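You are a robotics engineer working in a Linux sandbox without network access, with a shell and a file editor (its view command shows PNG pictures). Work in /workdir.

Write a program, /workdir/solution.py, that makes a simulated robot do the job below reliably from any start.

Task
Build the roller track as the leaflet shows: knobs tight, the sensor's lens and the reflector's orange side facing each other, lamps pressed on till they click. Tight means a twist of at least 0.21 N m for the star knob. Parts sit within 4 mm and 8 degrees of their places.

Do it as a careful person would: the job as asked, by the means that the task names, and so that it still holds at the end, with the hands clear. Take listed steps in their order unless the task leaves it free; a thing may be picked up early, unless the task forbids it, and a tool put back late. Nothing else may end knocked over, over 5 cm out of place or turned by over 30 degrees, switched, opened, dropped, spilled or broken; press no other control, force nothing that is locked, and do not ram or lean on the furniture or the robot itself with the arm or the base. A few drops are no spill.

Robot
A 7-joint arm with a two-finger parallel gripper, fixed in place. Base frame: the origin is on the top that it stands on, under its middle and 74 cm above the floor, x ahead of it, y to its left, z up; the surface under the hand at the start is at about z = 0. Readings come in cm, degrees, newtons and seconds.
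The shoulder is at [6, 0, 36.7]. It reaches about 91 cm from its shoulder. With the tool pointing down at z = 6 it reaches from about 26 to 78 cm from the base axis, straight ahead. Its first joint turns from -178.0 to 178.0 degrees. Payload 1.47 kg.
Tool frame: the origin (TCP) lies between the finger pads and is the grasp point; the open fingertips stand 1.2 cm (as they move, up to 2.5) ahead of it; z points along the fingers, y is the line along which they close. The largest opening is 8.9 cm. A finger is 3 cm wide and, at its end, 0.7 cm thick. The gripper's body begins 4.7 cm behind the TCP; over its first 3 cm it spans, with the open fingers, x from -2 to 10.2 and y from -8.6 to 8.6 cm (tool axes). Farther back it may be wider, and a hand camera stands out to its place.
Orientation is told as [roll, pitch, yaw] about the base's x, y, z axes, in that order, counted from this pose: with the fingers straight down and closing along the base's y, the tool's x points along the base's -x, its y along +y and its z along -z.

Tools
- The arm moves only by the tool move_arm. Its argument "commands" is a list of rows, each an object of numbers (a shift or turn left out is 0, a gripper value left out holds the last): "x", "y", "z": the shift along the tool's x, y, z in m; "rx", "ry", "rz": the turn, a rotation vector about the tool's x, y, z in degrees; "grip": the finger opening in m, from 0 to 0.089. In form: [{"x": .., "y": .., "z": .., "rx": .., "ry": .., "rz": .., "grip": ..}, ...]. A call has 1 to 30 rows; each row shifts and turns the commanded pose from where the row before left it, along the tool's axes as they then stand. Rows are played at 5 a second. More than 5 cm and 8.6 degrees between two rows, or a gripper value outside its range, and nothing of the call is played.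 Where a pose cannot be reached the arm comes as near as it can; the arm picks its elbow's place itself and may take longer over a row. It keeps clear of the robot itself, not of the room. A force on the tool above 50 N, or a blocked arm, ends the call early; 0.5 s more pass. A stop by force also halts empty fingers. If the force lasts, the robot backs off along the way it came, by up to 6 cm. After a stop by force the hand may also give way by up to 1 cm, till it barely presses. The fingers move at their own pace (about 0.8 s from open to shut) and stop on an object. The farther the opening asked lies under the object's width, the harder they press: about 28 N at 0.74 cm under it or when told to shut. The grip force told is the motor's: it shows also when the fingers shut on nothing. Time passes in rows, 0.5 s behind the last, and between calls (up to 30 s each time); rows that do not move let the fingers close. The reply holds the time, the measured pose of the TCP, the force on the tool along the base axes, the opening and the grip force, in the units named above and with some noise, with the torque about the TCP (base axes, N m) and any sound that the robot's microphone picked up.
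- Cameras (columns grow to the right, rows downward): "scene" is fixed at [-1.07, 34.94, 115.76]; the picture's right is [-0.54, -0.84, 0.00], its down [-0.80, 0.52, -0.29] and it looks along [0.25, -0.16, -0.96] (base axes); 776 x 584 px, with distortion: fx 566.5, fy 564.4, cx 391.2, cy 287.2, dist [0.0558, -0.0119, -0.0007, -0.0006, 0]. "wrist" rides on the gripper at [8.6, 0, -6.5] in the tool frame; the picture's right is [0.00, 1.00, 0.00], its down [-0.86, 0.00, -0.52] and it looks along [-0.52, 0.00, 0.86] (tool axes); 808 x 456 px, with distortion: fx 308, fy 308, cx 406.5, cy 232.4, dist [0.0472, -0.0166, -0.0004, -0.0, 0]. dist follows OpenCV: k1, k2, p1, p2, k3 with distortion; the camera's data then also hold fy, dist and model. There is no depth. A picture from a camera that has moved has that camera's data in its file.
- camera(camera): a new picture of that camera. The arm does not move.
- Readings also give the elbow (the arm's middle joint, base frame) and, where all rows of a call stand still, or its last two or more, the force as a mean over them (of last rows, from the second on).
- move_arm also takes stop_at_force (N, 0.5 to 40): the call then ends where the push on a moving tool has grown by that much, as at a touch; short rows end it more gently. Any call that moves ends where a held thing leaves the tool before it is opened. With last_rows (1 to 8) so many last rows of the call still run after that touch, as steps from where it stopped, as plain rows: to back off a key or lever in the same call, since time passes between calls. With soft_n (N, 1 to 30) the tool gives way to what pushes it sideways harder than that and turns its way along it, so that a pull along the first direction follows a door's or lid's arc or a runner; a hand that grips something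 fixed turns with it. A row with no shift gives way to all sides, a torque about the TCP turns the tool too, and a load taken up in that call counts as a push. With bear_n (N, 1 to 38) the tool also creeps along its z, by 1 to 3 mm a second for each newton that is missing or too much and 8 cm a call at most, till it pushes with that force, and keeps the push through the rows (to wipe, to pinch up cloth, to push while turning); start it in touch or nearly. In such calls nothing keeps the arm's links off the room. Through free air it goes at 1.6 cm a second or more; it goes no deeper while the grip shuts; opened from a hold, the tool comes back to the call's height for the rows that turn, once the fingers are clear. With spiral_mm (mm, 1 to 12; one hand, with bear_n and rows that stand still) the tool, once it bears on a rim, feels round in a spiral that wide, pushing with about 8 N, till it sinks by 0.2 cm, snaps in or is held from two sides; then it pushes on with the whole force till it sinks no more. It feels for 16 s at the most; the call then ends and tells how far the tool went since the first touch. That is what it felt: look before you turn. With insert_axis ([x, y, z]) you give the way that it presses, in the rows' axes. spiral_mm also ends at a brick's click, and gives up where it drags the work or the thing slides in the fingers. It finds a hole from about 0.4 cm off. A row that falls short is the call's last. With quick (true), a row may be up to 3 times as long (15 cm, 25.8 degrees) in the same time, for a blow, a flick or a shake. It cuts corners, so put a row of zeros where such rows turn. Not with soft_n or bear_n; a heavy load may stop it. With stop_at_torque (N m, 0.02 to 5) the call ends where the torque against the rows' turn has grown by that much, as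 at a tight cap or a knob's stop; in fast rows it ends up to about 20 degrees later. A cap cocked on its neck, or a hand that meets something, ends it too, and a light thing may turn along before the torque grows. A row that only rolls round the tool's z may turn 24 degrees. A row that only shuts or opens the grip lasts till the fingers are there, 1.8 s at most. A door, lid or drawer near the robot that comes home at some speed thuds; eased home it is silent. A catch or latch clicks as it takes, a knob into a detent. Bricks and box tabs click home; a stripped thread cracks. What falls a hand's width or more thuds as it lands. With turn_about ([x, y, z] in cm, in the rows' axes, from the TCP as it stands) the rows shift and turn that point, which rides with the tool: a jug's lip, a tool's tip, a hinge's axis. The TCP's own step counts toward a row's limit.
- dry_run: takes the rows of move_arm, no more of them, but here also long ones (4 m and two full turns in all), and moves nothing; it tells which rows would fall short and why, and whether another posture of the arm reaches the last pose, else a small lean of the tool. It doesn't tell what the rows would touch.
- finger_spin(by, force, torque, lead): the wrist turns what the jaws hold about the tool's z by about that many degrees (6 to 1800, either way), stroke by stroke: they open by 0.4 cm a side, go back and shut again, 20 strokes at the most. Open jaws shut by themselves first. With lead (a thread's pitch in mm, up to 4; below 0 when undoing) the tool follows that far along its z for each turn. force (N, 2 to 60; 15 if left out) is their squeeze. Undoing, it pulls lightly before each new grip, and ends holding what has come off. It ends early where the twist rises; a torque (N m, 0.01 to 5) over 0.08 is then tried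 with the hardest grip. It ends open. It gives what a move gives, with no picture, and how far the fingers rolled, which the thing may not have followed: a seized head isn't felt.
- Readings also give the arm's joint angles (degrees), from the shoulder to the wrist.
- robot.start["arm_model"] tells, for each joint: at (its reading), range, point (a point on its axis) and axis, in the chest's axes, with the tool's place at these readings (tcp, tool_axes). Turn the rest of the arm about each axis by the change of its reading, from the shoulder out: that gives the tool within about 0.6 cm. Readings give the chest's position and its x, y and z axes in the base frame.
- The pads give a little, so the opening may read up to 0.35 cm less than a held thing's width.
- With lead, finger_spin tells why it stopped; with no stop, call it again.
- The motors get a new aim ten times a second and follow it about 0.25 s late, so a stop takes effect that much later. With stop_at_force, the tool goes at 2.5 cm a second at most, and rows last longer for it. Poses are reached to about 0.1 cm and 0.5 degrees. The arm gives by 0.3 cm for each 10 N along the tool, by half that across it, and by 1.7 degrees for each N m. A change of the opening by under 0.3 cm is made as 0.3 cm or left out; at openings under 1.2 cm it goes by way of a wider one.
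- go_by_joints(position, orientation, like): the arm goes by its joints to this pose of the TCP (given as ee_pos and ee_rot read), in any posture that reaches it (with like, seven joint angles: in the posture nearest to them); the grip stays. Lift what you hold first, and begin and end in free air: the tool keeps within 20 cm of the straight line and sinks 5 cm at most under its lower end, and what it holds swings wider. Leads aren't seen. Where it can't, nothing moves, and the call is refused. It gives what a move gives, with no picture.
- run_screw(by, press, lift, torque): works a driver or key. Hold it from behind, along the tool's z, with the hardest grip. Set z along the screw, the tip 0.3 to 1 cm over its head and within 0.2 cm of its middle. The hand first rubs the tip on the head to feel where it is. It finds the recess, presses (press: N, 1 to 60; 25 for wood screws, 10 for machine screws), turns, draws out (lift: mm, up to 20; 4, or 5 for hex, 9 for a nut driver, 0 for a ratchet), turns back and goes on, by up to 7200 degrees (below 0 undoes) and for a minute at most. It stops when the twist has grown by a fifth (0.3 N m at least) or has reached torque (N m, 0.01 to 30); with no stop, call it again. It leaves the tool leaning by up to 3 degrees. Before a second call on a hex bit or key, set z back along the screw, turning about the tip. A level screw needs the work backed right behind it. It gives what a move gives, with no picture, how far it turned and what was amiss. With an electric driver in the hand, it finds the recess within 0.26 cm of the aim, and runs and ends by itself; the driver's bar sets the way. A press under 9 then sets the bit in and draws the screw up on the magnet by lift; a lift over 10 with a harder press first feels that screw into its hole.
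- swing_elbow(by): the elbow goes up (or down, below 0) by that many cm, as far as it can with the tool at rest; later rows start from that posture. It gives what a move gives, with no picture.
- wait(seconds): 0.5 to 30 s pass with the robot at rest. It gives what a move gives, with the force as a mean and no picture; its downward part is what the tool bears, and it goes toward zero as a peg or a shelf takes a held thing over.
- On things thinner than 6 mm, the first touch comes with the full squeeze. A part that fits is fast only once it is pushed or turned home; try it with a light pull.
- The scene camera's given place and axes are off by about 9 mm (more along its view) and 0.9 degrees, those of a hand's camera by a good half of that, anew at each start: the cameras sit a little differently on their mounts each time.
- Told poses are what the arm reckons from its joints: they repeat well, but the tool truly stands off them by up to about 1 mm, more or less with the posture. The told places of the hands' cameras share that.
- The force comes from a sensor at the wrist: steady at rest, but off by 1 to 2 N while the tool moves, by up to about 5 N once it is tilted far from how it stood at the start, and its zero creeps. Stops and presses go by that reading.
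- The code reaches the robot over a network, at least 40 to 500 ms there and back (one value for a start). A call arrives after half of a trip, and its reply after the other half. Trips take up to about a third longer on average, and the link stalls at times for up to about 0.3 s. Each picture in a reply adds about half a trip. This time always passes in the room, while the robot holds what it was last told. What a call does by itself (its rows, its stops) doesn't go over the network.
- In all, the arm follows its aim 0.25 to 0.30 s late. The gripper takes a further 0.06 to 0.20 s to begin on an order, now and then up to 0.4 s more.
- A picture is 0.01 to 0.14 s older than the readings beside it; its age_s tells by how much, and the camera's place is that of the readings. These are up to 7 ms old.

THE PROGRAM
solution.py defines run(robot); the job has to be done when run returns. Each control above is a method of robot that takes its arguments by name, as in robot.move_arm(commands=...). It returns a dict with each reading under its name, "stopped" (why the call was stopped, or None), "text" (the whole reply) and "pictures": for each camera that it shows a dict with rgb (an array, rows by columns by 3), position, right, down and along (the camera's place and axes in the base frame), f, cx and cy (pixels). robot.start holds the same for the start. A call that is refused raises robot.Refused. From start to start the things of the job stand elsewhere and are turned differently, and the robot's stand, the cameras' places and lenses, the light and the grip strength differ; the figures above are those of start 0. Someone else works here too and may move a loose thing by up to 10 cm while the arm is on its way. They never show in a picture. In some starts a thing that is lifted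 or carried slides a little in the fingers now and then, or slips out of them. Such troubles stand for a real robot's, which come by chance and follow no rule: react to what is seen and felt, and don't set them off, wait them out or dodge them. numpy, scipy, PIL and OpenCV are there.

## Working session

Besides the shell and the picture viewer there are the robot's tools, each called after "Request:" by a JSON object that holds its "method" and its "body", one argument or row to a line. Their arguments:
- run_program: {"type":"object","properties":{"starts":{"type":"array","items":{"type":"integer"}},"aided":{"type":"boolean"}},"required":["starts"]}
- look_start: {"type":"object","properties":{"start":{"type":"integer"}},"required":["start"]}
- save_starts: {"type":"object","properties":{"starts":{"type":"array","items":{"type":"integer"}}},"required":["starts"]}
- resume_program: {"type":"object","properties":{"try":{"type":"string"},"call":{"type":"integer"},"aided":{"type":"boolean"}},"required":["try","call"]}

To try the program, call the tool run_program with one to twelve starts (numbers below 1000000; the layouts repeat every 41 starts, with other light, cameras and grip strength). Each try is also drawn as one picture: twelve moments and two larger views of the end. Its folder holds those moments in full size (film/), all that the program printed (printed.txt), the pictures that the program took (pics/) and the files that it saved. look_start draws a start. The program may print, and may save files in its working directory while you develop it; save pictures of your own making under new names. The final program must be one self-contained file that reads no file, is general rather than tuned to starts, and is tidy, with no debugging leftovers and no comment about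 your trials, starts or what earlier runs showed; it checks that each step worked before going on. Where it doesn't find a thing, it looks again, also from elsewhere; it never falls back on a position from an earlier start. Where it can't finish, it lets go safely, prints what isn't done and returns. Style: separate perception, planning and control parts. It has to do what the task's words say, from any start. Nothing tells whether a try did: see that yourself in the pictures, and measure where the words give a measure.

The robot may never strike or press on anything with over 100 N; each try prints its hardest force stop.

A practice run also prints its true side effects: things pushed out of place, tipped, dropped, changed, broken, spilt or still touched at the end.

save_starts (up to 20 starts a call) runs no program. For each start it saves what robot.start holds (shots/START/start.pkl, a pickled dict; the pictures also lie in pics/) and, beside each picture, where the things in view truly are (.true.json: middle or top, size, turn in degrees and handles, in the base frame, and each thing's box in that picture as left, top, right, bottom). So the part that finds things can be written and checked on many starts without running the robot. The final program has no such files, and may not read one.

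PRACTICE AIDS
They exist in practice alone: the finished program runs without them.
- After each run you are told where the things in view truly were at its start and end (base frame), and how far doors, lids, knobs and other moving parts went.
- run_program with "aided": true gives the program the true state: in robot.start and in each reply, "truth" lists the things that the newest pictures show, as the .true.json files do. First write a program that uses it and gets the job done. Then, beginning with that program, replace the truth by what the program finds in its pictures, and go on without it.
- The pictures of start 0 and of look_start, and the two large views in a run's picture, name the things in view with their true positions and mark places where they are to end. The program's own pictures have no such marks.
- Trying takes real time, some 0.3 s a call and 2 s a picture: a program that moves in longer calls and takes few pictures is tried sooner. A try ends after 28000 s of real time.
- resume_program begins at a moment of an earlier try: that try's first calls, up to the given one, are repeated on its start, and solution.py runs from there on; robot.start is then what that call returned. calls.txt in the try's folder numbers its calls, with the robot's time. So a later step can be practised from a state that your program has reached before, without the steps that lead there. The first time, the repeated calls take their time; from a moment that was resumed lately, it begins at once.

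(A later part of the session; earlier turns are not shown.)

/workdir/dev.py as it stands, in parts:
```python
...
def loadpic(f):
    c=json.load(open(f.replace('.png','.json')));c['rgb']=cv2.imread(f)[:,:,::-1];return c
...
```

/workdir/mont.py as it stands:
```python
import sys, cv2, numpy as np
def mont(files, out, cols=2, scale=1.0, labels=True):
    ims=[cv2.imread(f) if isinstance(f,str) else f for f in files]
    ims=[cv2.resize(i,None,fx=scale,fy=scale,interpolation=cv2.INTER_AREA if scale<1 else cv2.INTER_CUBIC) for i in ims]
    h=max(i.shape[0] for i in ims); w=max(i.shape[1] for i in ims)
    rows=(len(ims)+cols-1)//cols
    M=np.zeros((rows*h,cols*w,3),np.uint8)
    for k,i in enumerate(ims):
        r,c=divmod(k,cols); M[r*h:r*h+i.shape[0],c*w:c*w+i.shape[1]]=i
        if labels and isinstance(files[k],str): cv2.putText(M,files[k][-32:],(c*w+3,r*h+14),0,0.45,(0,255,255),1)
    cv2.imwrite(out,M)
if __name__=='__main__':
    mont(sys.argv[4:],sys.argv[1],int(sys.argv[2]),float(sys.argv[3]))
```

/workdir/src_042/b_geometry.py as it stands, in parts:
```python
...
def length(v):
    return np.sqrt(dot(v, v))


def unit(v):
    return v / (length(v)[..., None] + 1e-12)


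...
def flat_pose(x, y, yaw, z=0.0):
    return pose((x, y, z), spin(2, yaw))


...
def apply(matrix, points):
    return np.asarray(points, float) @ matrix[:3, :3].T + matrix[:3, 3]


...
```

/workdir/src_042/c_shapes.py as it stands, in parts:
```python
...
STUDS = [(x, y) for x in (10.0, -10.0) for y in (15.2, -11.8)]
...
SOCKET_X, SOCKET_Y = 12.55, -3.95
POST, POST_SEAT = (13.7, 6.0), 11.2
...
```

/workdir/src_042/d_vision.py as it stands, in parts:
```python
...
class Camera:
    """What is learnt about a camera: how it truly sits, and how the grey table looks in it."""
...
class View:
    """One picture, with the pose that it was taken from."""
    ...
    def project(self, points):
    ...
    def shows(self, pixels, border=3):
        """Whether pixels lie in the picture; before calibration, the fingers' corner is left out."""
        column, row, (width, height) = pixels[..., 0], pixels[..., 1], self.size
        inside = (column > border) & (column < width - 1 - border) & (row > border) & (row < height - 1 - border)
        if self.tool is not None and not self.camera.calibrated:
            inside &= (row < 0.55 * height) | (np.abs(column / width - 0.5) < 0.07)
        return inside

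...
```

Request:
{"method": "run_program", "body": {
  "starts": [30,31,32,33,34,35,36,37,38,39,40,168],
  "aided": false
}}

```text
start 30: the program ran to its end; ended at 1944 s after 633 calls; force stops 0; side effects: none; picture: runs/042_start30/film.png
truly, at the start (base frame, cm): steel roller middle [20.7, 47.4, 2.4], turned -5.0 degrees; steel roller middle [24.9, 47.0, 2.4], turned -5.0 degrees; steel roller middle [33.2, 46.3, 2.4], turned -5.0 degrees; steel roller middle [37.4, 45.9, 2.4], turned -5.0 degrees; steel roller middle [32.5, 28.1, 1.2], turned 94.0 degrees; steel roller middle [50.0, 44.8, 2.4], turned -5.0 degrees; brake roller middle [56.1, 46.0, 1.2], turned -4.0 degrees; end stop middle [53.3, 44.5, 4.3], turned -5.0 degrees; guide rail middle [33.9, -17.6, 1.2], turned 0.0 degrees; guide rail middle [36.5, -23.0, 1.2], turned 0.0 degrees; parcel sensor middle [26.8, -41.2, 4.0], turned -92.0 degrees; reflector middle [29.1, -11.1, 4.0], turned -67.0 degrees; star knob middle [21.0, -43.9, 1.5], turned 18.0 degrees; star knob middle [55.1, -31.0, 1.5], turned 75.0 degrees; star knob middle [48.2, 0.7, 1.5], turned -130.0 degrees; star knob middle [15.3, -39.2, 1.5], turned -131.0 degrees
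truly, at the end (base frame, cm): steel roller middle [32.5, 8.5, 5.3], turned -90.0 degrees; steel roller middle [32.5, 13.0, 5.3], turned -90.0 degrees; steel roller middle [32.4, 22.2, 5.3], turned -90.0 degrees; steel roller middle [32.5, 17.6, 5.3], turned -90.0 degrees; steel roller middle [32.4, 26.8, 5.3], turned 90.0 degrees; steel roller middle [32.5, 3.9, 5.3], turned -90.0 degrees; brake roller middle [32.6, -0.8, 5.3], turned -90.0 degrees; brake roller middle [32.6, -5.4, 5.3], turned -90.0 degrees; end stop middle [32.5, -9.5, 6.5], turned -90.0 degrees; guide rail middle [42.0, 10.7, 7.4], turned 90.0 degrees; guide rail middle [23.0, 10.7, 7.4], turned -90.0 degrees; parcel sensor middle [19.9, 5.1, 8.2], turned 90.0 degrees; reflector middle [45.1, 5.1, 8.2], turned -90.0 degrees; star knob middle [22.5, -2.8, 8.4], turned -28.0 degrees; star knob middle [42.5, -2.8, 8.4], turned 165.0 degrees; star knob middle [42.5, 24.2, 8.4], turned -7.0 degrees
The roller track is built.

start 31: the program ran to its end; ended at 2135 s after 801 calls; force stops 0; side effects: none; picture: runs/042_start31/film.png
truly, at the start (base frame, cm): steel roller middle [19.0, 43.5, 2.4], turned 0.0 degrees; steel roller middle [13.6, 38.3, 1.2], turned 8.0 degrees; steel roller middle [59.4, 48.2, 1.2], turned -159.0 degrees; steel roller middle [35.8, 43.5, 2.4], turned 0.0 degrees; steel roller middle [44.2, 43.5, 2.4], turned 0.0 degrees; steel roller middle [48.4, 43.5, 2.4], turned 0.0 degrees; brake roller middle [27.4, 43.5, 2.4], turned 0.0 degrees; brake roller middle [40.0, 43.5, 2.4], turned 0.0 degrees; end stop middle [51.8, 43.5, 4.3], turned 0.0 degrees; guide rail middle [35.1, -16.6, 1.2], turned 2.0 degrees; guide rail middle [34.0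, -22.8, 1.2], turned 0.0 degrees; parcel sensor middle [34.5, -10.8, 4.0], turned -32.0 degrees; reflector middle [50.9, -37.9, 4.0], turned -111.0 degrees; star knob middle [16.4, -47.2, 1.5], turned 98.0 degrees; star knob middle [47.9, -44.1, 1.5], turned -115.0 degrees; star knob middle [45.2, -5.4, 1.5], turned 167.0 degrees
truly, at the end (base frame, cm): steel roller middle [32.7, 17.7, 5.3], turned -90.0 degrees; steel roller middle [32.5, 22.3, 5.3], turned -90.0 degrees; steel roller middle [32.6, 3.9, 5.3], turned 90.0 degrees; steel roller middle [32.5, 26.8, 5.3], turned -90.0 degrees; steel roller middle [32.6, 13.0, 5.3], turned -90.0 degrees; steel roller middle [32.5, 8.4, 5.3], turned -90.0 degrees; brake roller middle [32.6, -0.8, 5.3], turned -90.0 degrees; brake roller middle [32.5, -5.4, 5.3], turned -90.0 degrees; end stop middle [32.6, -9.5, 6.5], turned -90.0 degrees; guide rail middle [42.1, 10.8, 7.4], turned 90.0 degrees; guide rail middle [22.9, 10.8, 7.4], turned -89.0 degrees; parcel sensor middle [20.0, 5.0, 8.2], turned 90.0 degrees; reflector middle [45.1, 5.1, 8.2], turned -90.0 degrees; star knob middle [22.5, 24.2, 8.4], turned 131.0 degrees; star knob middle [42.5, -2.8, 8.4], turned -42.0 degrees; star knob middle [42.5, 24.2, 8.4], turned -163.0 degrees
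Looking again: the camera did not get to where it can see.
Looking again: the brake roller slipped out of the fingers.
Looking again: the star knob slipped out of the fingers.
The roller track is built.

start 32: the program ran to its end; ended at 1715 s after 590 calls; force stops 0; side effects: none; picture: runs/042_start32/film.png
truly, at the start (base frame, cm): steel roller middle [10.4, 39.9, 1.2], turned 17.0 degrees; steel roller middle [22.3, 43.1, 2.4], turned -1.0 degrees; steel roller middle [30.7, 42.9, 2.4], turned -1.0 degrees; steel roller middle [34.9, 42.8, 2.4], turned -1.0 degrees; steel roller middle [43.3, 42.6, 2.4], turned -1.0 degrees; steel roller middle [61.3, 39.7, 1.2], turned -53.0 degrees; brake roller middle [26.5, 43.0, 2.4], turned -1.0 degrees; brake roller middle [39.1, 42.7, 2.4], turned -1.0 degrees; end stop middle [50.9, 42.4, 4.3], turned -1.0 degrees; guide rail middle [27.2, -17.3, 1.2], turned -2.0 degrees; guide rail middle [41.8, -23.9, 1.2], turned 1.0 degrees; parcel sensor middle [12.6, -28.9, 4.0], turned 132.0 degrees; reflector middle [27.4, -41.2, 4.0], turned -150.0 degrees; star knob middle [22.1, -45.5, 1.5], turned 70.0 degrees; star knob middle [33.0, -35.9, 2.7], turned 72.0 degrees; star knob middle [43.9, -44.7, 1.5], turned -112.0 degrees
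truly, at the end (base frame, cm): steel roller middle [32.6, 8.5, 5.3], turned -90.0 degrees; steel roller middle [32.6, 17.6, 5.3], turned -90.0 degrees; steel roller middle [32.6, 26.8, 5.3], turned -90.0 degrees; steel roller middle [32.5, 22.2, 5.3], turned -90.0 degrees; steel roller middle [32.5, 13.0, 5.3], turned -90.0 degrees; steel roller middle [32.6, 3.8, 5.3], turned -90.0 degrees; brake roller middle [32.5, -5.4, 5.3], turned -90.0 degrees; brake roller middle [32.5, -0.8, 5.3], turned -90.0 degrees; end stop middle [32.4, -9.6, 6.5], turned -90.0 degrees; guide rail middle [41.9, 10.7, 7.4], turned 90.0 degrees; guide rail middle [23.1, 10.6, 7.4], turned -90.0 degrees; parcel sensor middle [19.9, 5.0, 8.2], turned 90.0 degrees; reflector middle [45.0, 5.0, 8.2], turned -90.0 degrees; star knob middle [22.5, 24.2, 8.4], turned -143.0 degrees; star knob middle [42.5, -2.8, 8.4], turned -104.0 degrees; star knob middle [22.5, -2.8, 8.4], turned 154.0 degrees
The roller track is built.

start 33: the program ran to its end; ended at 1831 s after 655 calls; force stops 0; side effects: none; picture: runs/042_start33/film.png
truly, at the start (base frame, cm): steel roller middle [19.0, 38.5, 2.4], turned 0.0 degrees; steel roller middle [14.8, 39.4, 1.2], turned 3.0 degrees; steel roller middle [31.6, 38.5, 2.4], turned 0.0 degrees; steel roller middle [32.1, 12.2, 1.2], turned -107.0 degrees; steel roller middle [58.0, 39.9, 1.2], turned 165.0 degrees; steel roller middle [48.4, 38.5, 2.4], turned 0.0 degrees; brake roller middle [27.4, 38.5, 2.4], turned 0.0 degrees; brake roller middle [40.0, 38.5, 2.4], turned 0.0 degrees; end stop middle [51.8, 38.5, 4.3], turned 0.0 degrees; guide rail middle [33.6, -21.0, 1.2], turned 0.0 degrees; guide rail middle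 [35.6, -27.5, 1.2], turned 1.0 degrees; parcel sensor middle [21.1, -35.9, 5.2], turned -118.0 degrees; star knob middle [40.8, -46.8, 1.5], turned -85.0 degrees; star knob middle [54.4, -38.9, 1.5], turned 46.0 degrees; star knob middle [30.5, -45.2, 1.5], turned 105.0 degrees; signal lamp middle [35.2, -33.5, 3.3], turned 1.0 degrees
truly, at the end (base frame, cm): steel roller middle [32.6, 12.6, 5.3], turned -90.0 degrees; steel roller middle [32.5, 3.5, 5.3], turned -90.0 degrees; steel roller middle [32.5, 17.2, 5.3], turned -90.0 degrees; steel roller middle [32.6, 21.8, 5.3], turned -90.0 degrees; steel roller middle [32.5, -1.2, 5.3], turned 90.0 degrees; steel roller middle [32.6, 8.0, 5.3], turned -90.0 degrees; brake roller middle [32.6, -10.4, 5.3], turned -90.0 degrees; brake roller middle [32.5, -5.8, 5.3], turned -90.0 degrees; end stop middle [32.6, -14.6, 6.5], turned -90.0 degrees; guide rail middle [42.1, 5.9, 7.4], turned 90.0 degrees; guide rail middle [23.0, 5.6, 7.4], turned -90.0 degrees; parcel sensor middle [19.9, 0.0, 8.2], turned 90.0 degrees; reflector middle [45.1, 0.0, 8.2], turned -90.0 degrees; star knob middle [22.5, 19.2, 8.4], turned 4.0 degrees; star knob middle [22.5, -7.8, 8.4], turned 176.0 degrees; star knob middle [42.5, 19.2, 8.4], turned 67.0 degrees
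Looking again: the brake roller slipped out of the fingers.
Looking again: the star knob slipped out of the fingers.
The roller track is built.

start 34: the program ran to its end; ended at 2104 s after 698 calls; force stops 0; side effects: none; picture: runs/042_start34/film.png
truly, at the start (base frame, cm): steel roller middle [21.7, 55.1, 2.4], turned -7.0 degrees; steel roller middle [25.9, 54.6, 2.4], turned -7.0 degrees; steel roller middle [34.2, 53.6, 2.4], turned -7.0 degrees; steel roller middle [8.9, 39.6, 1.2], turned -146.0 degrees; steel roller middle [46.7, 52.0, 2.4], turned -7.0 degrees; steel roller middle [60.5, 47.3, 1.2], turned -170.0 degrees; brake roller middle [30.0, 54.1, 2.4], turned -7.0 degrees; brake roller middle [34.0, 35.5, 1.3], turned -94.0 degrees; end stop middle [54.3, 51.1, 4.3], turned -7.0 degrees; guide rail middle [43.2, -11.2, 1.2], turned 4.0 degrees; guide rail middle [35.5, -17.9, 1.2], turned 0.0 degrees; parcel sensor middle [25.5, -35.7, 4.0], turned -168.0 degrees; star knob middle [25.7, -5.7, 1.5], turned -176.0 degrees; star knob middle [45.8, -31.8, 2.7], turned 149.0 degrees; star knob middle [48.6, -2.5, 1.5], turned -67.0 degrees; star knob middle [32.7, -36.0, 1.5], turned -102.0 degrees
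truly, at the end (base frame, cm): steel roller middle [32.6, 13.5, 5.3], turned -90.0 degrees; steel roller middle [32.6, 18.1, 5.3], turned -90.0 degrees; steel roller middle [32.6, 31.8, 5.3], turned -90.0 degrees; steel roller middle [32.6, 27.2, 5.3], turned 90.0 degrees; steel roller middle [32.7, 22.6, 5.3], turned -90.0 degrees; steel roller middle [32.5, 8.9, 5.3], turned 90.0 degrees; brake roller middle [32.6, -0.3, 5.3], turned -90.0 degrees; brake roller middle [32.6, 4.2, 5.3], turned -90.0 degrees; end stop middle [32.3, -4.6, 6.5], turned -90.0 degrees; guide rail middle [42.0, 15.7, 7.4], turned 90.0 degrees; guide rail middle [23.0, 15.7, 7.4], turned -90.0 degrees; parcel sensor middle [20.0, 10.0, 8.2], turned 90.0 degrees; reflector middle [45.1, 10.1, 8.2], turned -90.0 degrees; star knob middle [22.5, 2.2, 8.4], turned -119.0 degrees; star knob middle [42.5, 2.2, 8.4], turned -179.0 degrees; star knob middle [42.5, 29.2, 8.4], turned 171.0 degrees
Looking again: the star knob slipped out of the fingers.
Looking again: the fingers did not close on the red lamp.
The roller track is built.

start 35: the program ran to its end; ended at 2063 s after 649 calls; force stops 0; side effects: none; picture: runs/042_start35/film.png
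truly, at the start (base frame, cm): steel roller middle [4.2, 39.2, 1.7], turned -143.0 degrees; steel roller middle [13.3, 40.0, 2.4], turned 1.0 degrees; steel roller middle [21.7, 40.1, 2.4], turned 1.0 degrees; steel roller middle [25.9, 40.1, 2.4], turned 1.0 degrees; steel roller middle [34.3, 40.2, 2.4], turned 1.0 degrees; steel roller middle [31.8, 12.0, 1.2], turned 50.0 degrees; brake roller middle [52.7, 18.9, 1.2], turned -178.0 degrees; brake roller middle [30.1, 40.2, 2.4], turned 1.0 degrees; end stop middle [41.9, 40.3, 4.3], turned 1.0 degrees; guide rail middle [39.0, -22.1, 1.2], turned 2.0 degrees; guide rail middle [35.5, -27.9, 1.2], turned 0.0 degrees; parcel sensor middle [49.9, -46.6, 4.0], turned 168.0 degrees; reflector middle [19.8, -41.8, 4.0], turned -143.0 degrees; star knob middle [40.4, -40.5, 2.7], turned -96.0 degrees; star knob middle [28.1, -48.2, 1.5], turned -118.0 degrees; star knob middle [39.8, -49.2, 1.5], turned 155.0 degrees
truly, at the end (base frame, cm): steel roller middle [32.6, -1.2, 5.3], turned 90.0 degrees; steel roller middle [32.5, 3.4, 5.3], turned -90.0 degrees; steel roller middle [32.6, 8.0, 5.3], turned -90.0 degrees; steel roller middle [32.6, 17.2, 5.3], turned -90.0 degrees; steel roller middle [32.6, 12.6, 5.3], turned -90.0 degrees; steel roller middle [32.6, 21.9, 5.3], turned 90.0 degrees; brake roller middle [32.6, -5.7, 5.3], turned 90.0 degrees; brake roller middle [32.6, -10.3, 5.3], turned -90.0 degrees; end stop middle [32.7, -14.5, 6.5], turned -90.0 degrees; guide rail middle [42.0, 5.8, 7.4], turned 90.0 degrees; guide rail middle [23.0, 5.6, 7.4], turned -90.0 degrees; parcel sensor middle [19.9, 0.0, 8.2], turned 90.0 degrees; reflector middle [45.1, 0.0, 8.2], turned -90.0 degrees; star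 knob middle [42.5, -7.8, 8.4], turned -41.0 degrees; star knob middle [22.5, 19.2, 8.4], turned 26.0 degrees; star knob middle [22.5, -7.8, 8.4], turned -50.0 degrees
The roller track is built.

start 36: the program ran to its end; ended at 1816 s after 638 calls; force stops 0; side effects: none; picture: runs/042_start36/film.png
truly, at the start (base frame, cm): steel roller middle [12.0, 45.2, 1.2], turned 167.0 degrees; steel roller middle [14.0, 30.9, 1.4], turned -104.0 degrees; steel roller middle [39.2, 48.2, 2.4], turned -12.0 degrees; steel roller middle [50.4, 23.0, 1.2], turned 180.0 degrees; steel roller middle [36.0, 30.9, 1.2], turned -91.0 degrees; steel roller middle [55.7, 44.5, 2.4], turned -12.0 degrees; brake roller middle [35.1, 49.1, 2.4], turned -12.0 degrees; brake roller middle [47.5, 46.3, 2.4], turned -12.0 degrees; end stop middle [59.0, 43.8, 4.3], turned -12.0 degrees; guide rail middle [34.9, -16.5, 1.2], turned -2.0 degrees; guide rail middle [35.5, -22.6, 1.2], turned 1.0 degrees; parcel sensor middle [42.8, -45.2, 4.0], turned 101.0 degrees; reflector middle [47.8, -41.6, 4.0], turned 100.0 degrees; star knob middle [13.5, -34.0, 1.5], turned 9.0 degrees; star knob middle [21.1, -42.7, 1.5], turned -139.0 degrees; star knob middle [20.1, -28.6, 2.7], turned -73.0 degrees
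truly, at the end (base frame, cm): steel roller middle [32.5, 8.4, 5.3], turned 90.0 degrees; steel roller middle [32.5, 17.7, 5.3], turned -90.0 degrees; steel roller middle [32.4, 13.0, 5.3], turned -90.0 degrees; steel roller middle [32.5, 22.3, 5.3], turned 90.0 degrees; steel roller middle [32.5, 26.8, 5.3], turned -90.0 degrees; steel roller middle [32.6, 3.8, 5.3], turned -90.0 degrees; brake roller middle [32.5, -5.4, 5.3], turned -90.0 degrees; brake roller middle [32.5, -0.8, 5.3], turned -90.0 degrees; end stop middle [32.7, -9.6, 6.5], turned -90.0 degrees; guide rail middle [41.9, 10.8, 7.4], turned 90.0 degrees; guide rail middle [23.0, 10.7, 7.4], turned -90.0 degrees; parcel sensor middle [19.9, 5.0, 8.2], turned 90.0 degrees; reflector middle [45.1, 5.0, 8.2], turned -91.0 degrees; star knob middle [22.5, 24.2, 8.4], turned 24.0 degrees; star knob middle [22.5, -2.8, 8.4], turned -30.0 degrees; star knob middle [42.5, -2.8, 8.4], turned -155.0 degrees
Looking again: the reflector is not where it was.
The roller track is built.

start 37: the program ran to its end; ended at 1910 s after 599 calls; force stops 0; side effects: none; picture: runs/042_start37/film.png
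truly, at the start (base frame, cm): steel roller middle [4.3, 31.6, 1.2], turned -40.0 degrees; steel roller middle [16.2, 42.5, 2.4], turned 5.0 degrees; steel roller middle [24.6, 43.2, 2.4], turned 5.0 degrees; steel roller middle [28.8, 43.6, 2.4], turned 5.0 degrees; steel roller middle [37.2, 44.3, 2.4], turned 5.0 degrees; steel roller middle [41.4, 44.7, 2.4], turned 5.0 degrees; brake roller middle [20.4, 42.9, 2.4], turned 5.0 degrees; brake roller middle [51.9, 44.7, 1.3], turned 7.0 degrees; end stop middle [44.7, 45.0, 4.3], turned 5.0 degrees; guide rail middle [31.7, -16.4, 1.2], turned -3.0 degrees; guide rail middle [35.5, -22.9, 1.2], turned 0.0 degrees; parcel sensor middle [29.5, -27.7, 5.2], turned -178.0 degrees; reflector middle [39.4, -37.5, 5.2], turned -73.0 degrees; star knob middle [24.5, -44.0, 1.5], turned 31.0 degrees; star knob middle [43.2, -44.7, 1.5], turned -141.0 degrees; star knob middle [18.7, -32.9, 2.7], turned 130.0 degrees
truly, at the end (base frame, cm): steel roller middle [32.6, 8.4, 5.3], turned -90.0 degrees; steel roller middle [32.6, 3.8, 5.3], turned -90.0 degrees; steel roller middle [32.6, 22.2, 5.3], turned -90.0 degrees; steel roller middle [32.5, 26.8, 5.3], turned -90.0 degrees; steel roller middle [32.5, 17.6, 5.3], turned -90.0 degrees; steel roller middle [32.6, 13.1, 5.3], turned -90.0 degrees; brake roller middle [32.6, -0.7, 5.3], turned -90.0 degrees; brake roller middle [32.6, -5.4, 5.3], turned -90.0 degrees; end stop middle [32.4, -9.6, 6.5], turned -90.0 degrees; guide rail middle [41.9, 10.7, 7.4], turned 90.0 degrees; guide rail middle [23.1, 10.7, 7.4], turned -90.0 degrees; parcel sensor middle [20.0, 5.0, 8.2], turned 90.0 degrees; reflector middle [45.1, 5.1, 8.2], turned -89.0 degrees; star knob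 middle [22.5, 24.2, 8.4], turned 30.0 degrees; star knob middle [42.5, -2.8, 8.4], turned 173.0 degrees; star knob middle [42.5, 24.2, 8.4], turned 175.0 degrees
The roller track is built.

start 38: the program ran to its end; ended at 2338 s after 799 calls; force stops 0; side effects: none; picture: runs/042_start38/film.png
truly, at the start (base frame, cm): steel roller middle [19.0, 43.5, 2.4], turned 0.0 degrees; steel roller middle [12.4, 47.0, 1.2], turned -170.0 degrees; steel roller middle [31.6, 15.8, 1.2], turned 128.0 degrees; steel roller middle [35.8, 43.5, 2.4], turned 0.0 degrees; steel roller middle [44.2, 43.5, 2.4], turned 0.0 degrees; steel roller middle [56.3, 44.1, 1.2], turned -4.0 degrees; brake roller middle [27.4, 43.5, 2.4], turned 0.0 degrees; brake roller middle [40.0, 43.5, 2.4], turned 0.0 degrees; end stop middle [51.8, 43.5, 4.3], turned 0.0 degrees; guide rail middle [35.5, -16.7, 1.2], turned 0.0 degrees; guide rail middle [35.5, -22.9, 1.2], turned 0.0 degrees; parcel sensor middle [31.4, -46.3, 4.0], turned -22.0 degrees; reflector middle [45.1, -44.7, 0.6], turned 37.0 degrees; star knob middle [53.3, -44.0, 1.5], turned 178.0 degrees; star knob middle [25.4, -42.5, 1.5], turned -117.0 degrees; star knob middle [57.5, -18.2, 1.5], turned 102.0 degrees
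truly, at the end (base frame, cm): steel roller middle [32.6, 17.6, 5.3], turned -90.0 degrees; steel roller middle [32.5, 3.8, 5.3], turned 90.0 degrees; steel roller middle [32.6, 26.8, 5.3], turned 90.0 degrees; steel roller middle [32.6, 22.2, 5.3], turned -90.0 degrees; steel roller middle [32.4, 13.0, 5.3], turned -90.0 degrees; steel roller middle [32.6, 8.4, 5.3], turned 90.0 degrees; brake roller middle [32.6, -0.8, 5.3], turned -90.0 degrees; brake roller middle [32.5, -5.4, 5.3], turned -90.0 degrees; end stop middle [32.6, -9.5, 6.5], turned -90.0 degrees; guide rail middle [42.1, 10.6, 7.4], turned 90.0 degrees; guide rail middle [22.9, 10.6, 7.4], turned -90.0 degrees; parcel sensor middle [20.0, 5.0, 8.2], turned 90.0 degrees; reflector middle [45.1, 5.0, 8.2], turned -90.0 degrees; star knob middle [22.5, -2.8, 8.4], turned -50.0 degrees; star knob middle [22.5, 24.2, 8.4], turned 36.0 degrees; star knob middle [42.5, 24.2, 8.4], turned -159.0 degrees
Looking again: the reflector slipped out of the fingers.
Looking again: the reflector did not get to its place.
Looking again: the reflector was left where the hand was.
The roller track is built.

start 39: the program ran to its end; ended at 2023 s after 636 calls; force stops 0; side effects: none; picture: runs/042_start39/film.png
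truly, at the start (base frame, cm): steel roller middle [11.1, 55.2, 1.2], turned 6.0 degrees; steel roller middle [21.9, 56.8, 2.4], turned -5.0 degrees; steel roller middle [30.2, 56.1, 2.4], turned -5.0 degrees; steel roller middle [34.4, 55.7, 2.4], turned -5.0 degrees; steel roller middle [42.8, 54.9, 2.4], turned -5.0 degrees; steel roller middle [47.0, 54.5, 2.4], turned -5.0 degrees; brake roller middle [61.7, 52.6, 1.2], turned 169.0 degrees; brake roller middle [38.6, 55.3, 2.4], turned -5.0 degrees; end stop middle [50.3, 54.2, 4.3], turned -5.0 degrees; guide rail middle [38.2, -7.0, 1.2], turned -1.0 degrees; guide rail middle [32.4, -13.5, 1.2], turned -1.0 degrees; parcel sensor middle [36.9, -1.4, 4.0], turned 157.0 degrees; reflector middle [44.8, -36.1, 4.0], turned 37.0 degrees; star knob middle [53.8, -24.1, 1.5], turned -157.0 degrees; star knob middle [30.3, 0.1, 1.5], turned 137.0 degrees; star knob middle [31.3, 10.1, 1.5], turned 87.0 degrees
truly, at the end (base frame, cm): steel roller middle [32.7, 13.9, 5.3], turned -90.0 degrees; steel roller middle [32.6, 18.5, 5.3], turned -90.0 degrees; steel roller middle [32.7, 36.8, 5.3], turned -90.0 degrees; steel roller middle [32.6, 32.3, 5.3], turned -90.0 degrees; steel roller middle [32.7, 27.7, 5.3], turned -90.0 degrees; steel roller middle [32.7, 23.0, 5.3], turned -90.0 degrees; brake roller middle [32.5, 4.7, 5.3], turned 90.0 degrees; brake roller middle [32.6, 9.3, 5.3], turned 90.0 degrees; end stop middle [32.6, 0.5, 6.5], turned -90.0 degrees; guide rail middle [42.1, 20.7, 7.4], turned 90.0 degrees; guide rail middle [23.0, 20.7, 7.4], turned -90.0 degrees; parcel sensor middle [20.0, 15.1, 8.2], turned 90.0 degrees; reflector middle [45.0, 15.1, 8.2], turned -90.0 degrees; star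 knob middle [22.5, 34.2, 8.4], turned -130.0 degrees; star knob middle [42.5, 34.2, 8.4], turned 122.0 degrees; star knob middle [42.5, 7.2, 8.4], turned -147.0 degrees
Looking again: the brake roller slipped out of the fingers.
Looking again: the reflector does not sit as it should.
The roller track is built.

start 40: the program ran to its end; ended at 1893 s after 628 calls; force stops 0; side effects: none; picture: runs/042_start40/film.png
truly, at the start (base frame, cm): steel roller middle [19.0, 53.5, 2.4], turned 0.0 degrees; steel roller middle [10.6, 43.4, 1.2], turned -23.0 degrees; steel roller middle [38.2, 41.0, 1.2], turned 96.0 degrees; steel roller middle [35.8, 53.5, 2.4], turned 0.0 degrees; steel roller middle [44.2, 53.5, 2.4], turned 0.0 degrees; steel roller middle [60.8, 50.0, 1.2], turned -135.0 degrees; brake roller middle [27.4, 53.5, 2.4], turned 0.0 degrees; brake roller middle [40.0, 53.5, 2.4], turned 0.0 degrees; end stop middle [51.8, 53.5, 4.3], turned 0.0 degrees; guide rail middle [37.1, -7.0, 1.2], turned -2.0 degrees; guide rail middle [35.9, -12.8, 1.2], turned 0.0 degrees; parcel sensor middle [36.2, -36.0, 4.0], turned 92.0 degrees; reflector middle [50.6, -31.5, 4.0], turned -10.0 degrees; star knob middle [25.6, -21.6, 2.7], turned -5.0 degrees; star knob middle [14.5, -31.8, 1.5], turned 173.0 degrees; star knob middle [52.3, -23.9, 1.5], turned -103.0 degrees
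truly, at the end (base frame, cm): steel roller middle [32.6, 23.1, 5.3], turned -90.0 degrees; steel roller middle [32.6, 27.6, 5.3], turned -90.0 degrees; steel roller middle [32.5, 36.8, 5.3], turned -90.0 degrees; steel roller middle [32.6, 32.2, 5.3], turned -90.0 degrees; steel roller middle [32.6, 18.4, 5.3], turned -90.0 degrees; steel roller middle [32.5, 13.8, 5.3], turned 90.0 degrees; brake roller middle [32.6, 9.3, 5.3], turned -90.0 degrees; brake roller middle [32.6, 4.6, 5.3], turned -90.0 degrees; end stop middle [32.3, 0.3, 6.5], turned -90.0 degrees; guide rail middle [42.0, 20.7, 7.4], turned 90.0 degrees; guide rail middle [23.1, 20.8, 7.4], turned -90.0 degrees; parcel sensor middle [19.9, 15.0, 8.2], turned 90.0 degrees; reflector middle [45.1, 15.1, 8.2], turned -90.0 degrees; star knob middle [22.5, 34.2, 8.4], turned -19.0 degrees; star knob middle [22.5, 7.2, 8.4], turned -116.0 degrees; star knob middle [42.5, 7.2, 8.4], turned 174.0 degrees
Looking again: the steel roller is not where it was.
Looking again: the brake roller slipped out of the fingers.
The roller track is built.

start 168: the program ran to its end; ended at 1813 s after 601 calls; force stops 0; side effects: none; picture: runs/042_start168/film.png
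truly, at the start (base frame, cm): steel roller middle [36.2, 33.4, 1.2], turned 166.0 degrees; steel roller middle [43.1, 20.6, 2.4], turned -45.0 degrees; steel roller middle [49.1, 14.7, 2.4], turned -45.0 degrees; steel roller middle [52.1, 11.7, 2.4], turned -45.0 degrees; steel roller middle [58.1, 5.8, 2.4], turned -45.0 degrees; steel roller middle [73.9, -11.8, 1.2], turned -178.0 degrees; brake roller middle [27.8, 10.8, 1.2], turned 42.0 degrees; brake roller middle [55.1, 8.8, 2.4], turned -45.0 degrees; end stop middle [63.5, 0.5, 4.3], turned -45.0 degrees; guide rail middle [14.7, -38.6, 1.2], turned -44.0 degrees; guide rail middle [8.4, -39.8, 1.2], turned -45.0 degrees; parcel sensor middle [-17.3, -44.8, 4.0], turned 135.0 degrees; reflector middle [24.7, -57.8, 4.0], turned -25.0 degrees; star knob middle [-13.0, -28.8, 1.5], turned 160.0 degrees; star knob middle [22.4, -17.9, 1.5], turned 116.0 degrees; star knob middle [30.0, -41.1, 1.5], turned 3.0 degrees
truly, at the end (base frame, cm): steel roller middle [25.8, -20.4, 5.3], turned 45.0 degrees; steel roller middle [32.3, -13.9, 5.3], turned -135.0 degrees; steel roller middle [35.5, -10.6, 5.3], turned -135.0 degrees; steel roller middle [38.8, -7.4, 5.3], turned -135.0 degrees; steel roller middle [42.0, -4.1, 5.3], turned -135.0 degrees; steel roller middle [28.9, -17.0, 5.3], turned -135.0 degrees; brake roller middle [22.5, -23.6, 5.3], turned 45.0 degrees; brake roller middle [19.2, -26.9, 5.3], turned -135.0 degrees; end stop middle [16.3, -29.8, 6.5], turned -135.0 degrees; guide rail middle [37.2, -22.3, 7.4], turned 45.0 degrees; guide rail middle [23.9, -8.6, 7.4], turned -136.0 degrees; parcel sensor middle [17.7, -10.5, 8.2], turned 45.0 degrees; reflector middle [35.4, -28.4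, 8.2], turned -135.0 degrees; star knob middle [33.0, 1.2, 8.4], turned -19.0 degrees; star knob middle [13.9, -17.9, 8.4], turned 119.0 degrees; star knob middle [28.1, -32.0, 8.4], turned -168.0 degrees
The roller track is built.
```

```bash
cd /workdir; ls runs/042_start30 runs/042_start30/film; cat > v/t42.py <<'E'
import cv2,numpy as np,glob
S=[30,31,32,33,34,35,36,37,38,39,40,168]
for k in range(2):
    ims=[]
    for s in S[6*k:6*k+6]:
        im=cv2.imread(f'runs/042_start{s}/film.png')[600:]
        im=cv2.convertScaleAbs(im[:,640:],alpha=1.25);cv2.putText(im,str(s),(5,25),0,0.9,(255,255,255),2);ims.append(im)
    cv2.imwrite(f'v/end{k}.png',np.vstack([np.hstack(ims[i:i+2]) for i in (0,2,4)]))
E
python3 v/t42.py; cat runs/042_start33/printed.txt; tail -20 runs/042_start33/calls.txt; ls runs/042_start33/pics | tail -8
```

```text
runs/042_start30:
calls.txt
film
film.png
pics
printed.txt
solution.py

runs/042_start30/film:
00_0s.png
01_51s.png
02_109s.png
03_182s.png
04_261s.png
05_411s.png
06_574s.png
07_834s.png
08_1018s.png
09_1269s.png
10_1559s.png
11_1944s.png
Looking again: the brake roller slipped out of the fingers.
Looking again: the star knob slipped out of the fingers.
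The roller track is built.
636 1798.1 s move_arm
637 1801.3 s move_arm
638 1803.9 s move_arm
639 1805.5 s move_arm
640 1809.8 s move_arm
641 1809.9 s camera
642 1811.9 s move_arm
643 1813.4 s go_by_joints
644 1814.9 s go_by_joints
645 1817.2 s go_by_joints
646 1817.2 s camera
647 1819.5 s go_by_joints
648 1821.0 s go_by_joints
649 1822.5 s go_by_joints
650 1822.6 s camera
651 1824.9 s go_by_joints
652 1825.0 s camera
653 1827.0 s go_by_joints
654 1827.2 s camera
655 1831.2 s go_by_joints
704_wrist.json
704_wrist.png
708_wrist.json
708_wrist.png
710_wrist.json
710_wrist.png
712_wrist.json
712_wrist.png
```

View /workdir/v/end0.png

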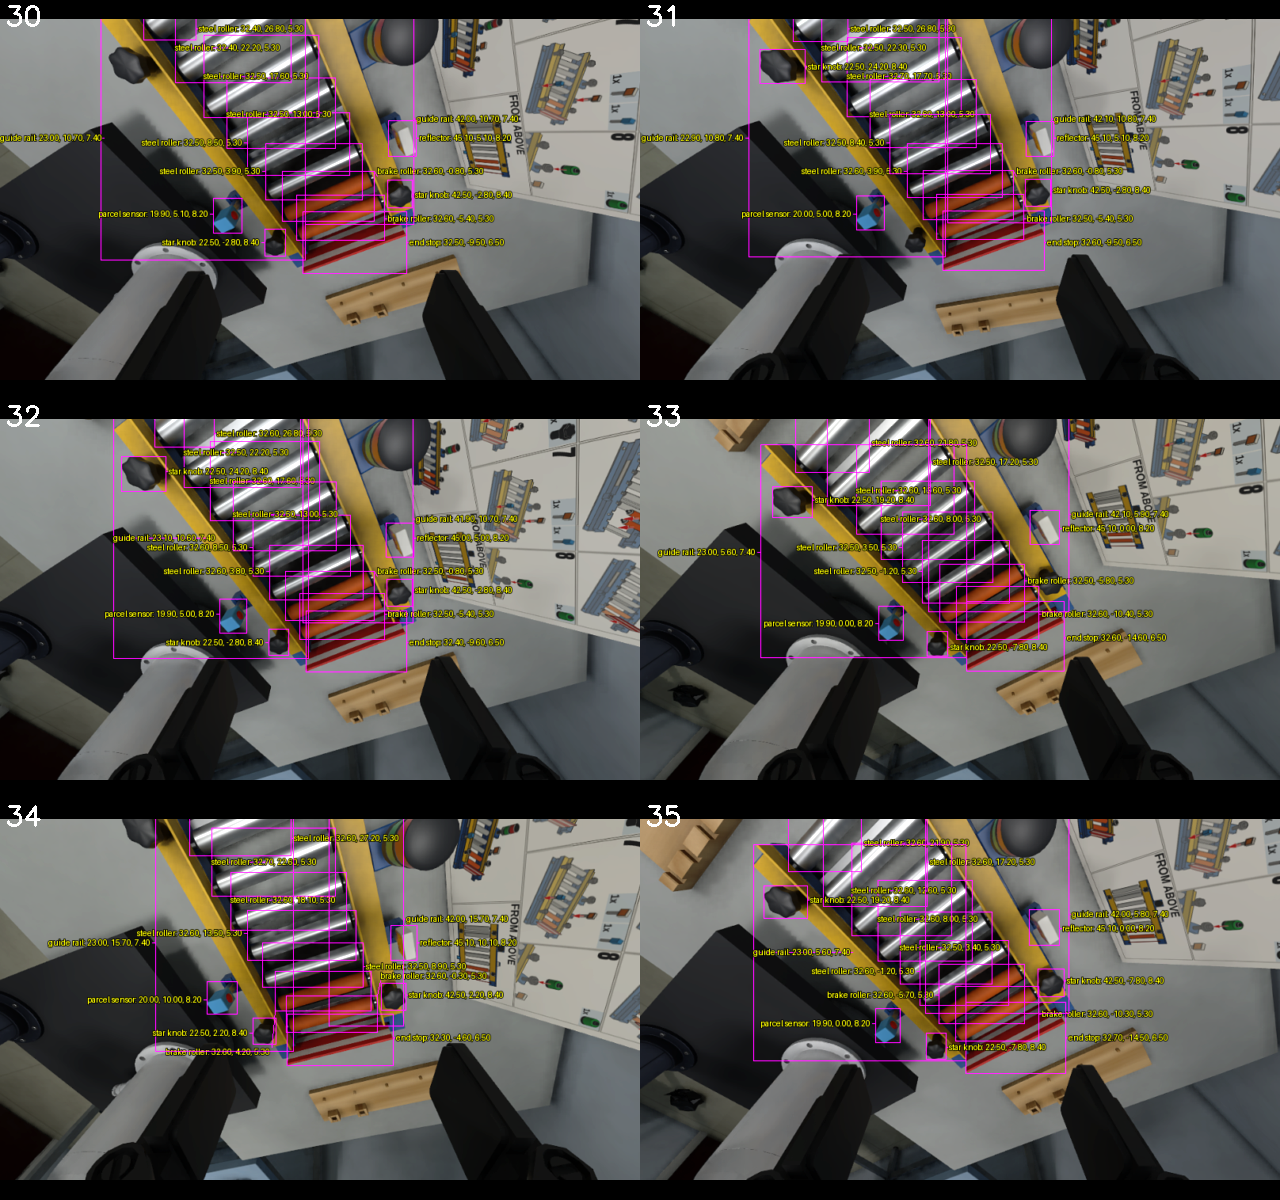

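```bash
cd /workdir; cat > v/t43.py <<'E'
from dev import *
import glob
S={30:9,31:9,32:9,33:4,34:14,35:4,36:9,37:9,38:9,39:19,40:19,168:None}
rows=[]
for s,y in S.items():
    F=flat_pose(32.5,y,0) if y is not None else flat_pose(29.3,-16.62,-45)
    fs=sorted(glob.glob(f'runs/042_start{s}/pics/*_wrist.png'),key=lambda n:int(os.path.basename(n).split('_')[0]))[-5:]
    V=[View(loadpic(f),Camera()) for f in fs]
    def crop(v,P,r,out=150):
        u=v.project(P);R=r*v.focal[0]/length(P-v.eye);up=v.project(P+Z)-u;a=np.degrees(np.arctan2(up[0],-up[1]))
        M=cv2.getRotationMatrix2D(tuple(map(float,u)),a,out/2/R);M[:,2]+=out/2-u
        return cv2.convertScaleAbs(cv2.warpAffine(np.ascontiguousarray(v.rgb[:,:,::-1]),M,(out,out),flags=cv2.INTER_CUBIC),alpha=1.5)
    def side(P,n=1):
        ok=[v for v in V if v.shows(v.project(P),35) and v.project(P)[1]<330] or V
        return sorted(ok,key=lambda v:unit(v.eye-P)[2]+length(v.eye-P)/200)[:n]
    L=apply(F,(*POST,14.5));ims=[crop(v,L,6) for v in (side(L,2)*2)[:2]]
    for st in STUDS:
        P=apply(F,(*st,8.2));ims.append(crop(side(P)[0],P,4))
    for x in(-1,1):
        P=apply(F,(x*SOCKET_X,SOCKET_Y,10));ok=[v for v in V if v.shows(v.project(P),20)] or V;ims.append(crop(max(ok,key=lambda v:unit(v.eye-P)@F[:3,0]*-x),P,4))
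    im=np.hstack(ims);cv2.putText(im,str(s),(2,18),0,0.6,(255,255,255),2);rows.append(im)
cv2.imwrite('v/end0.png',np.vstack(rows[:6]));cv2.imwrite('v/end1.png',np.vstack(rows[6:]))
E
./py v/t43.py
```

```text
(no output)
```

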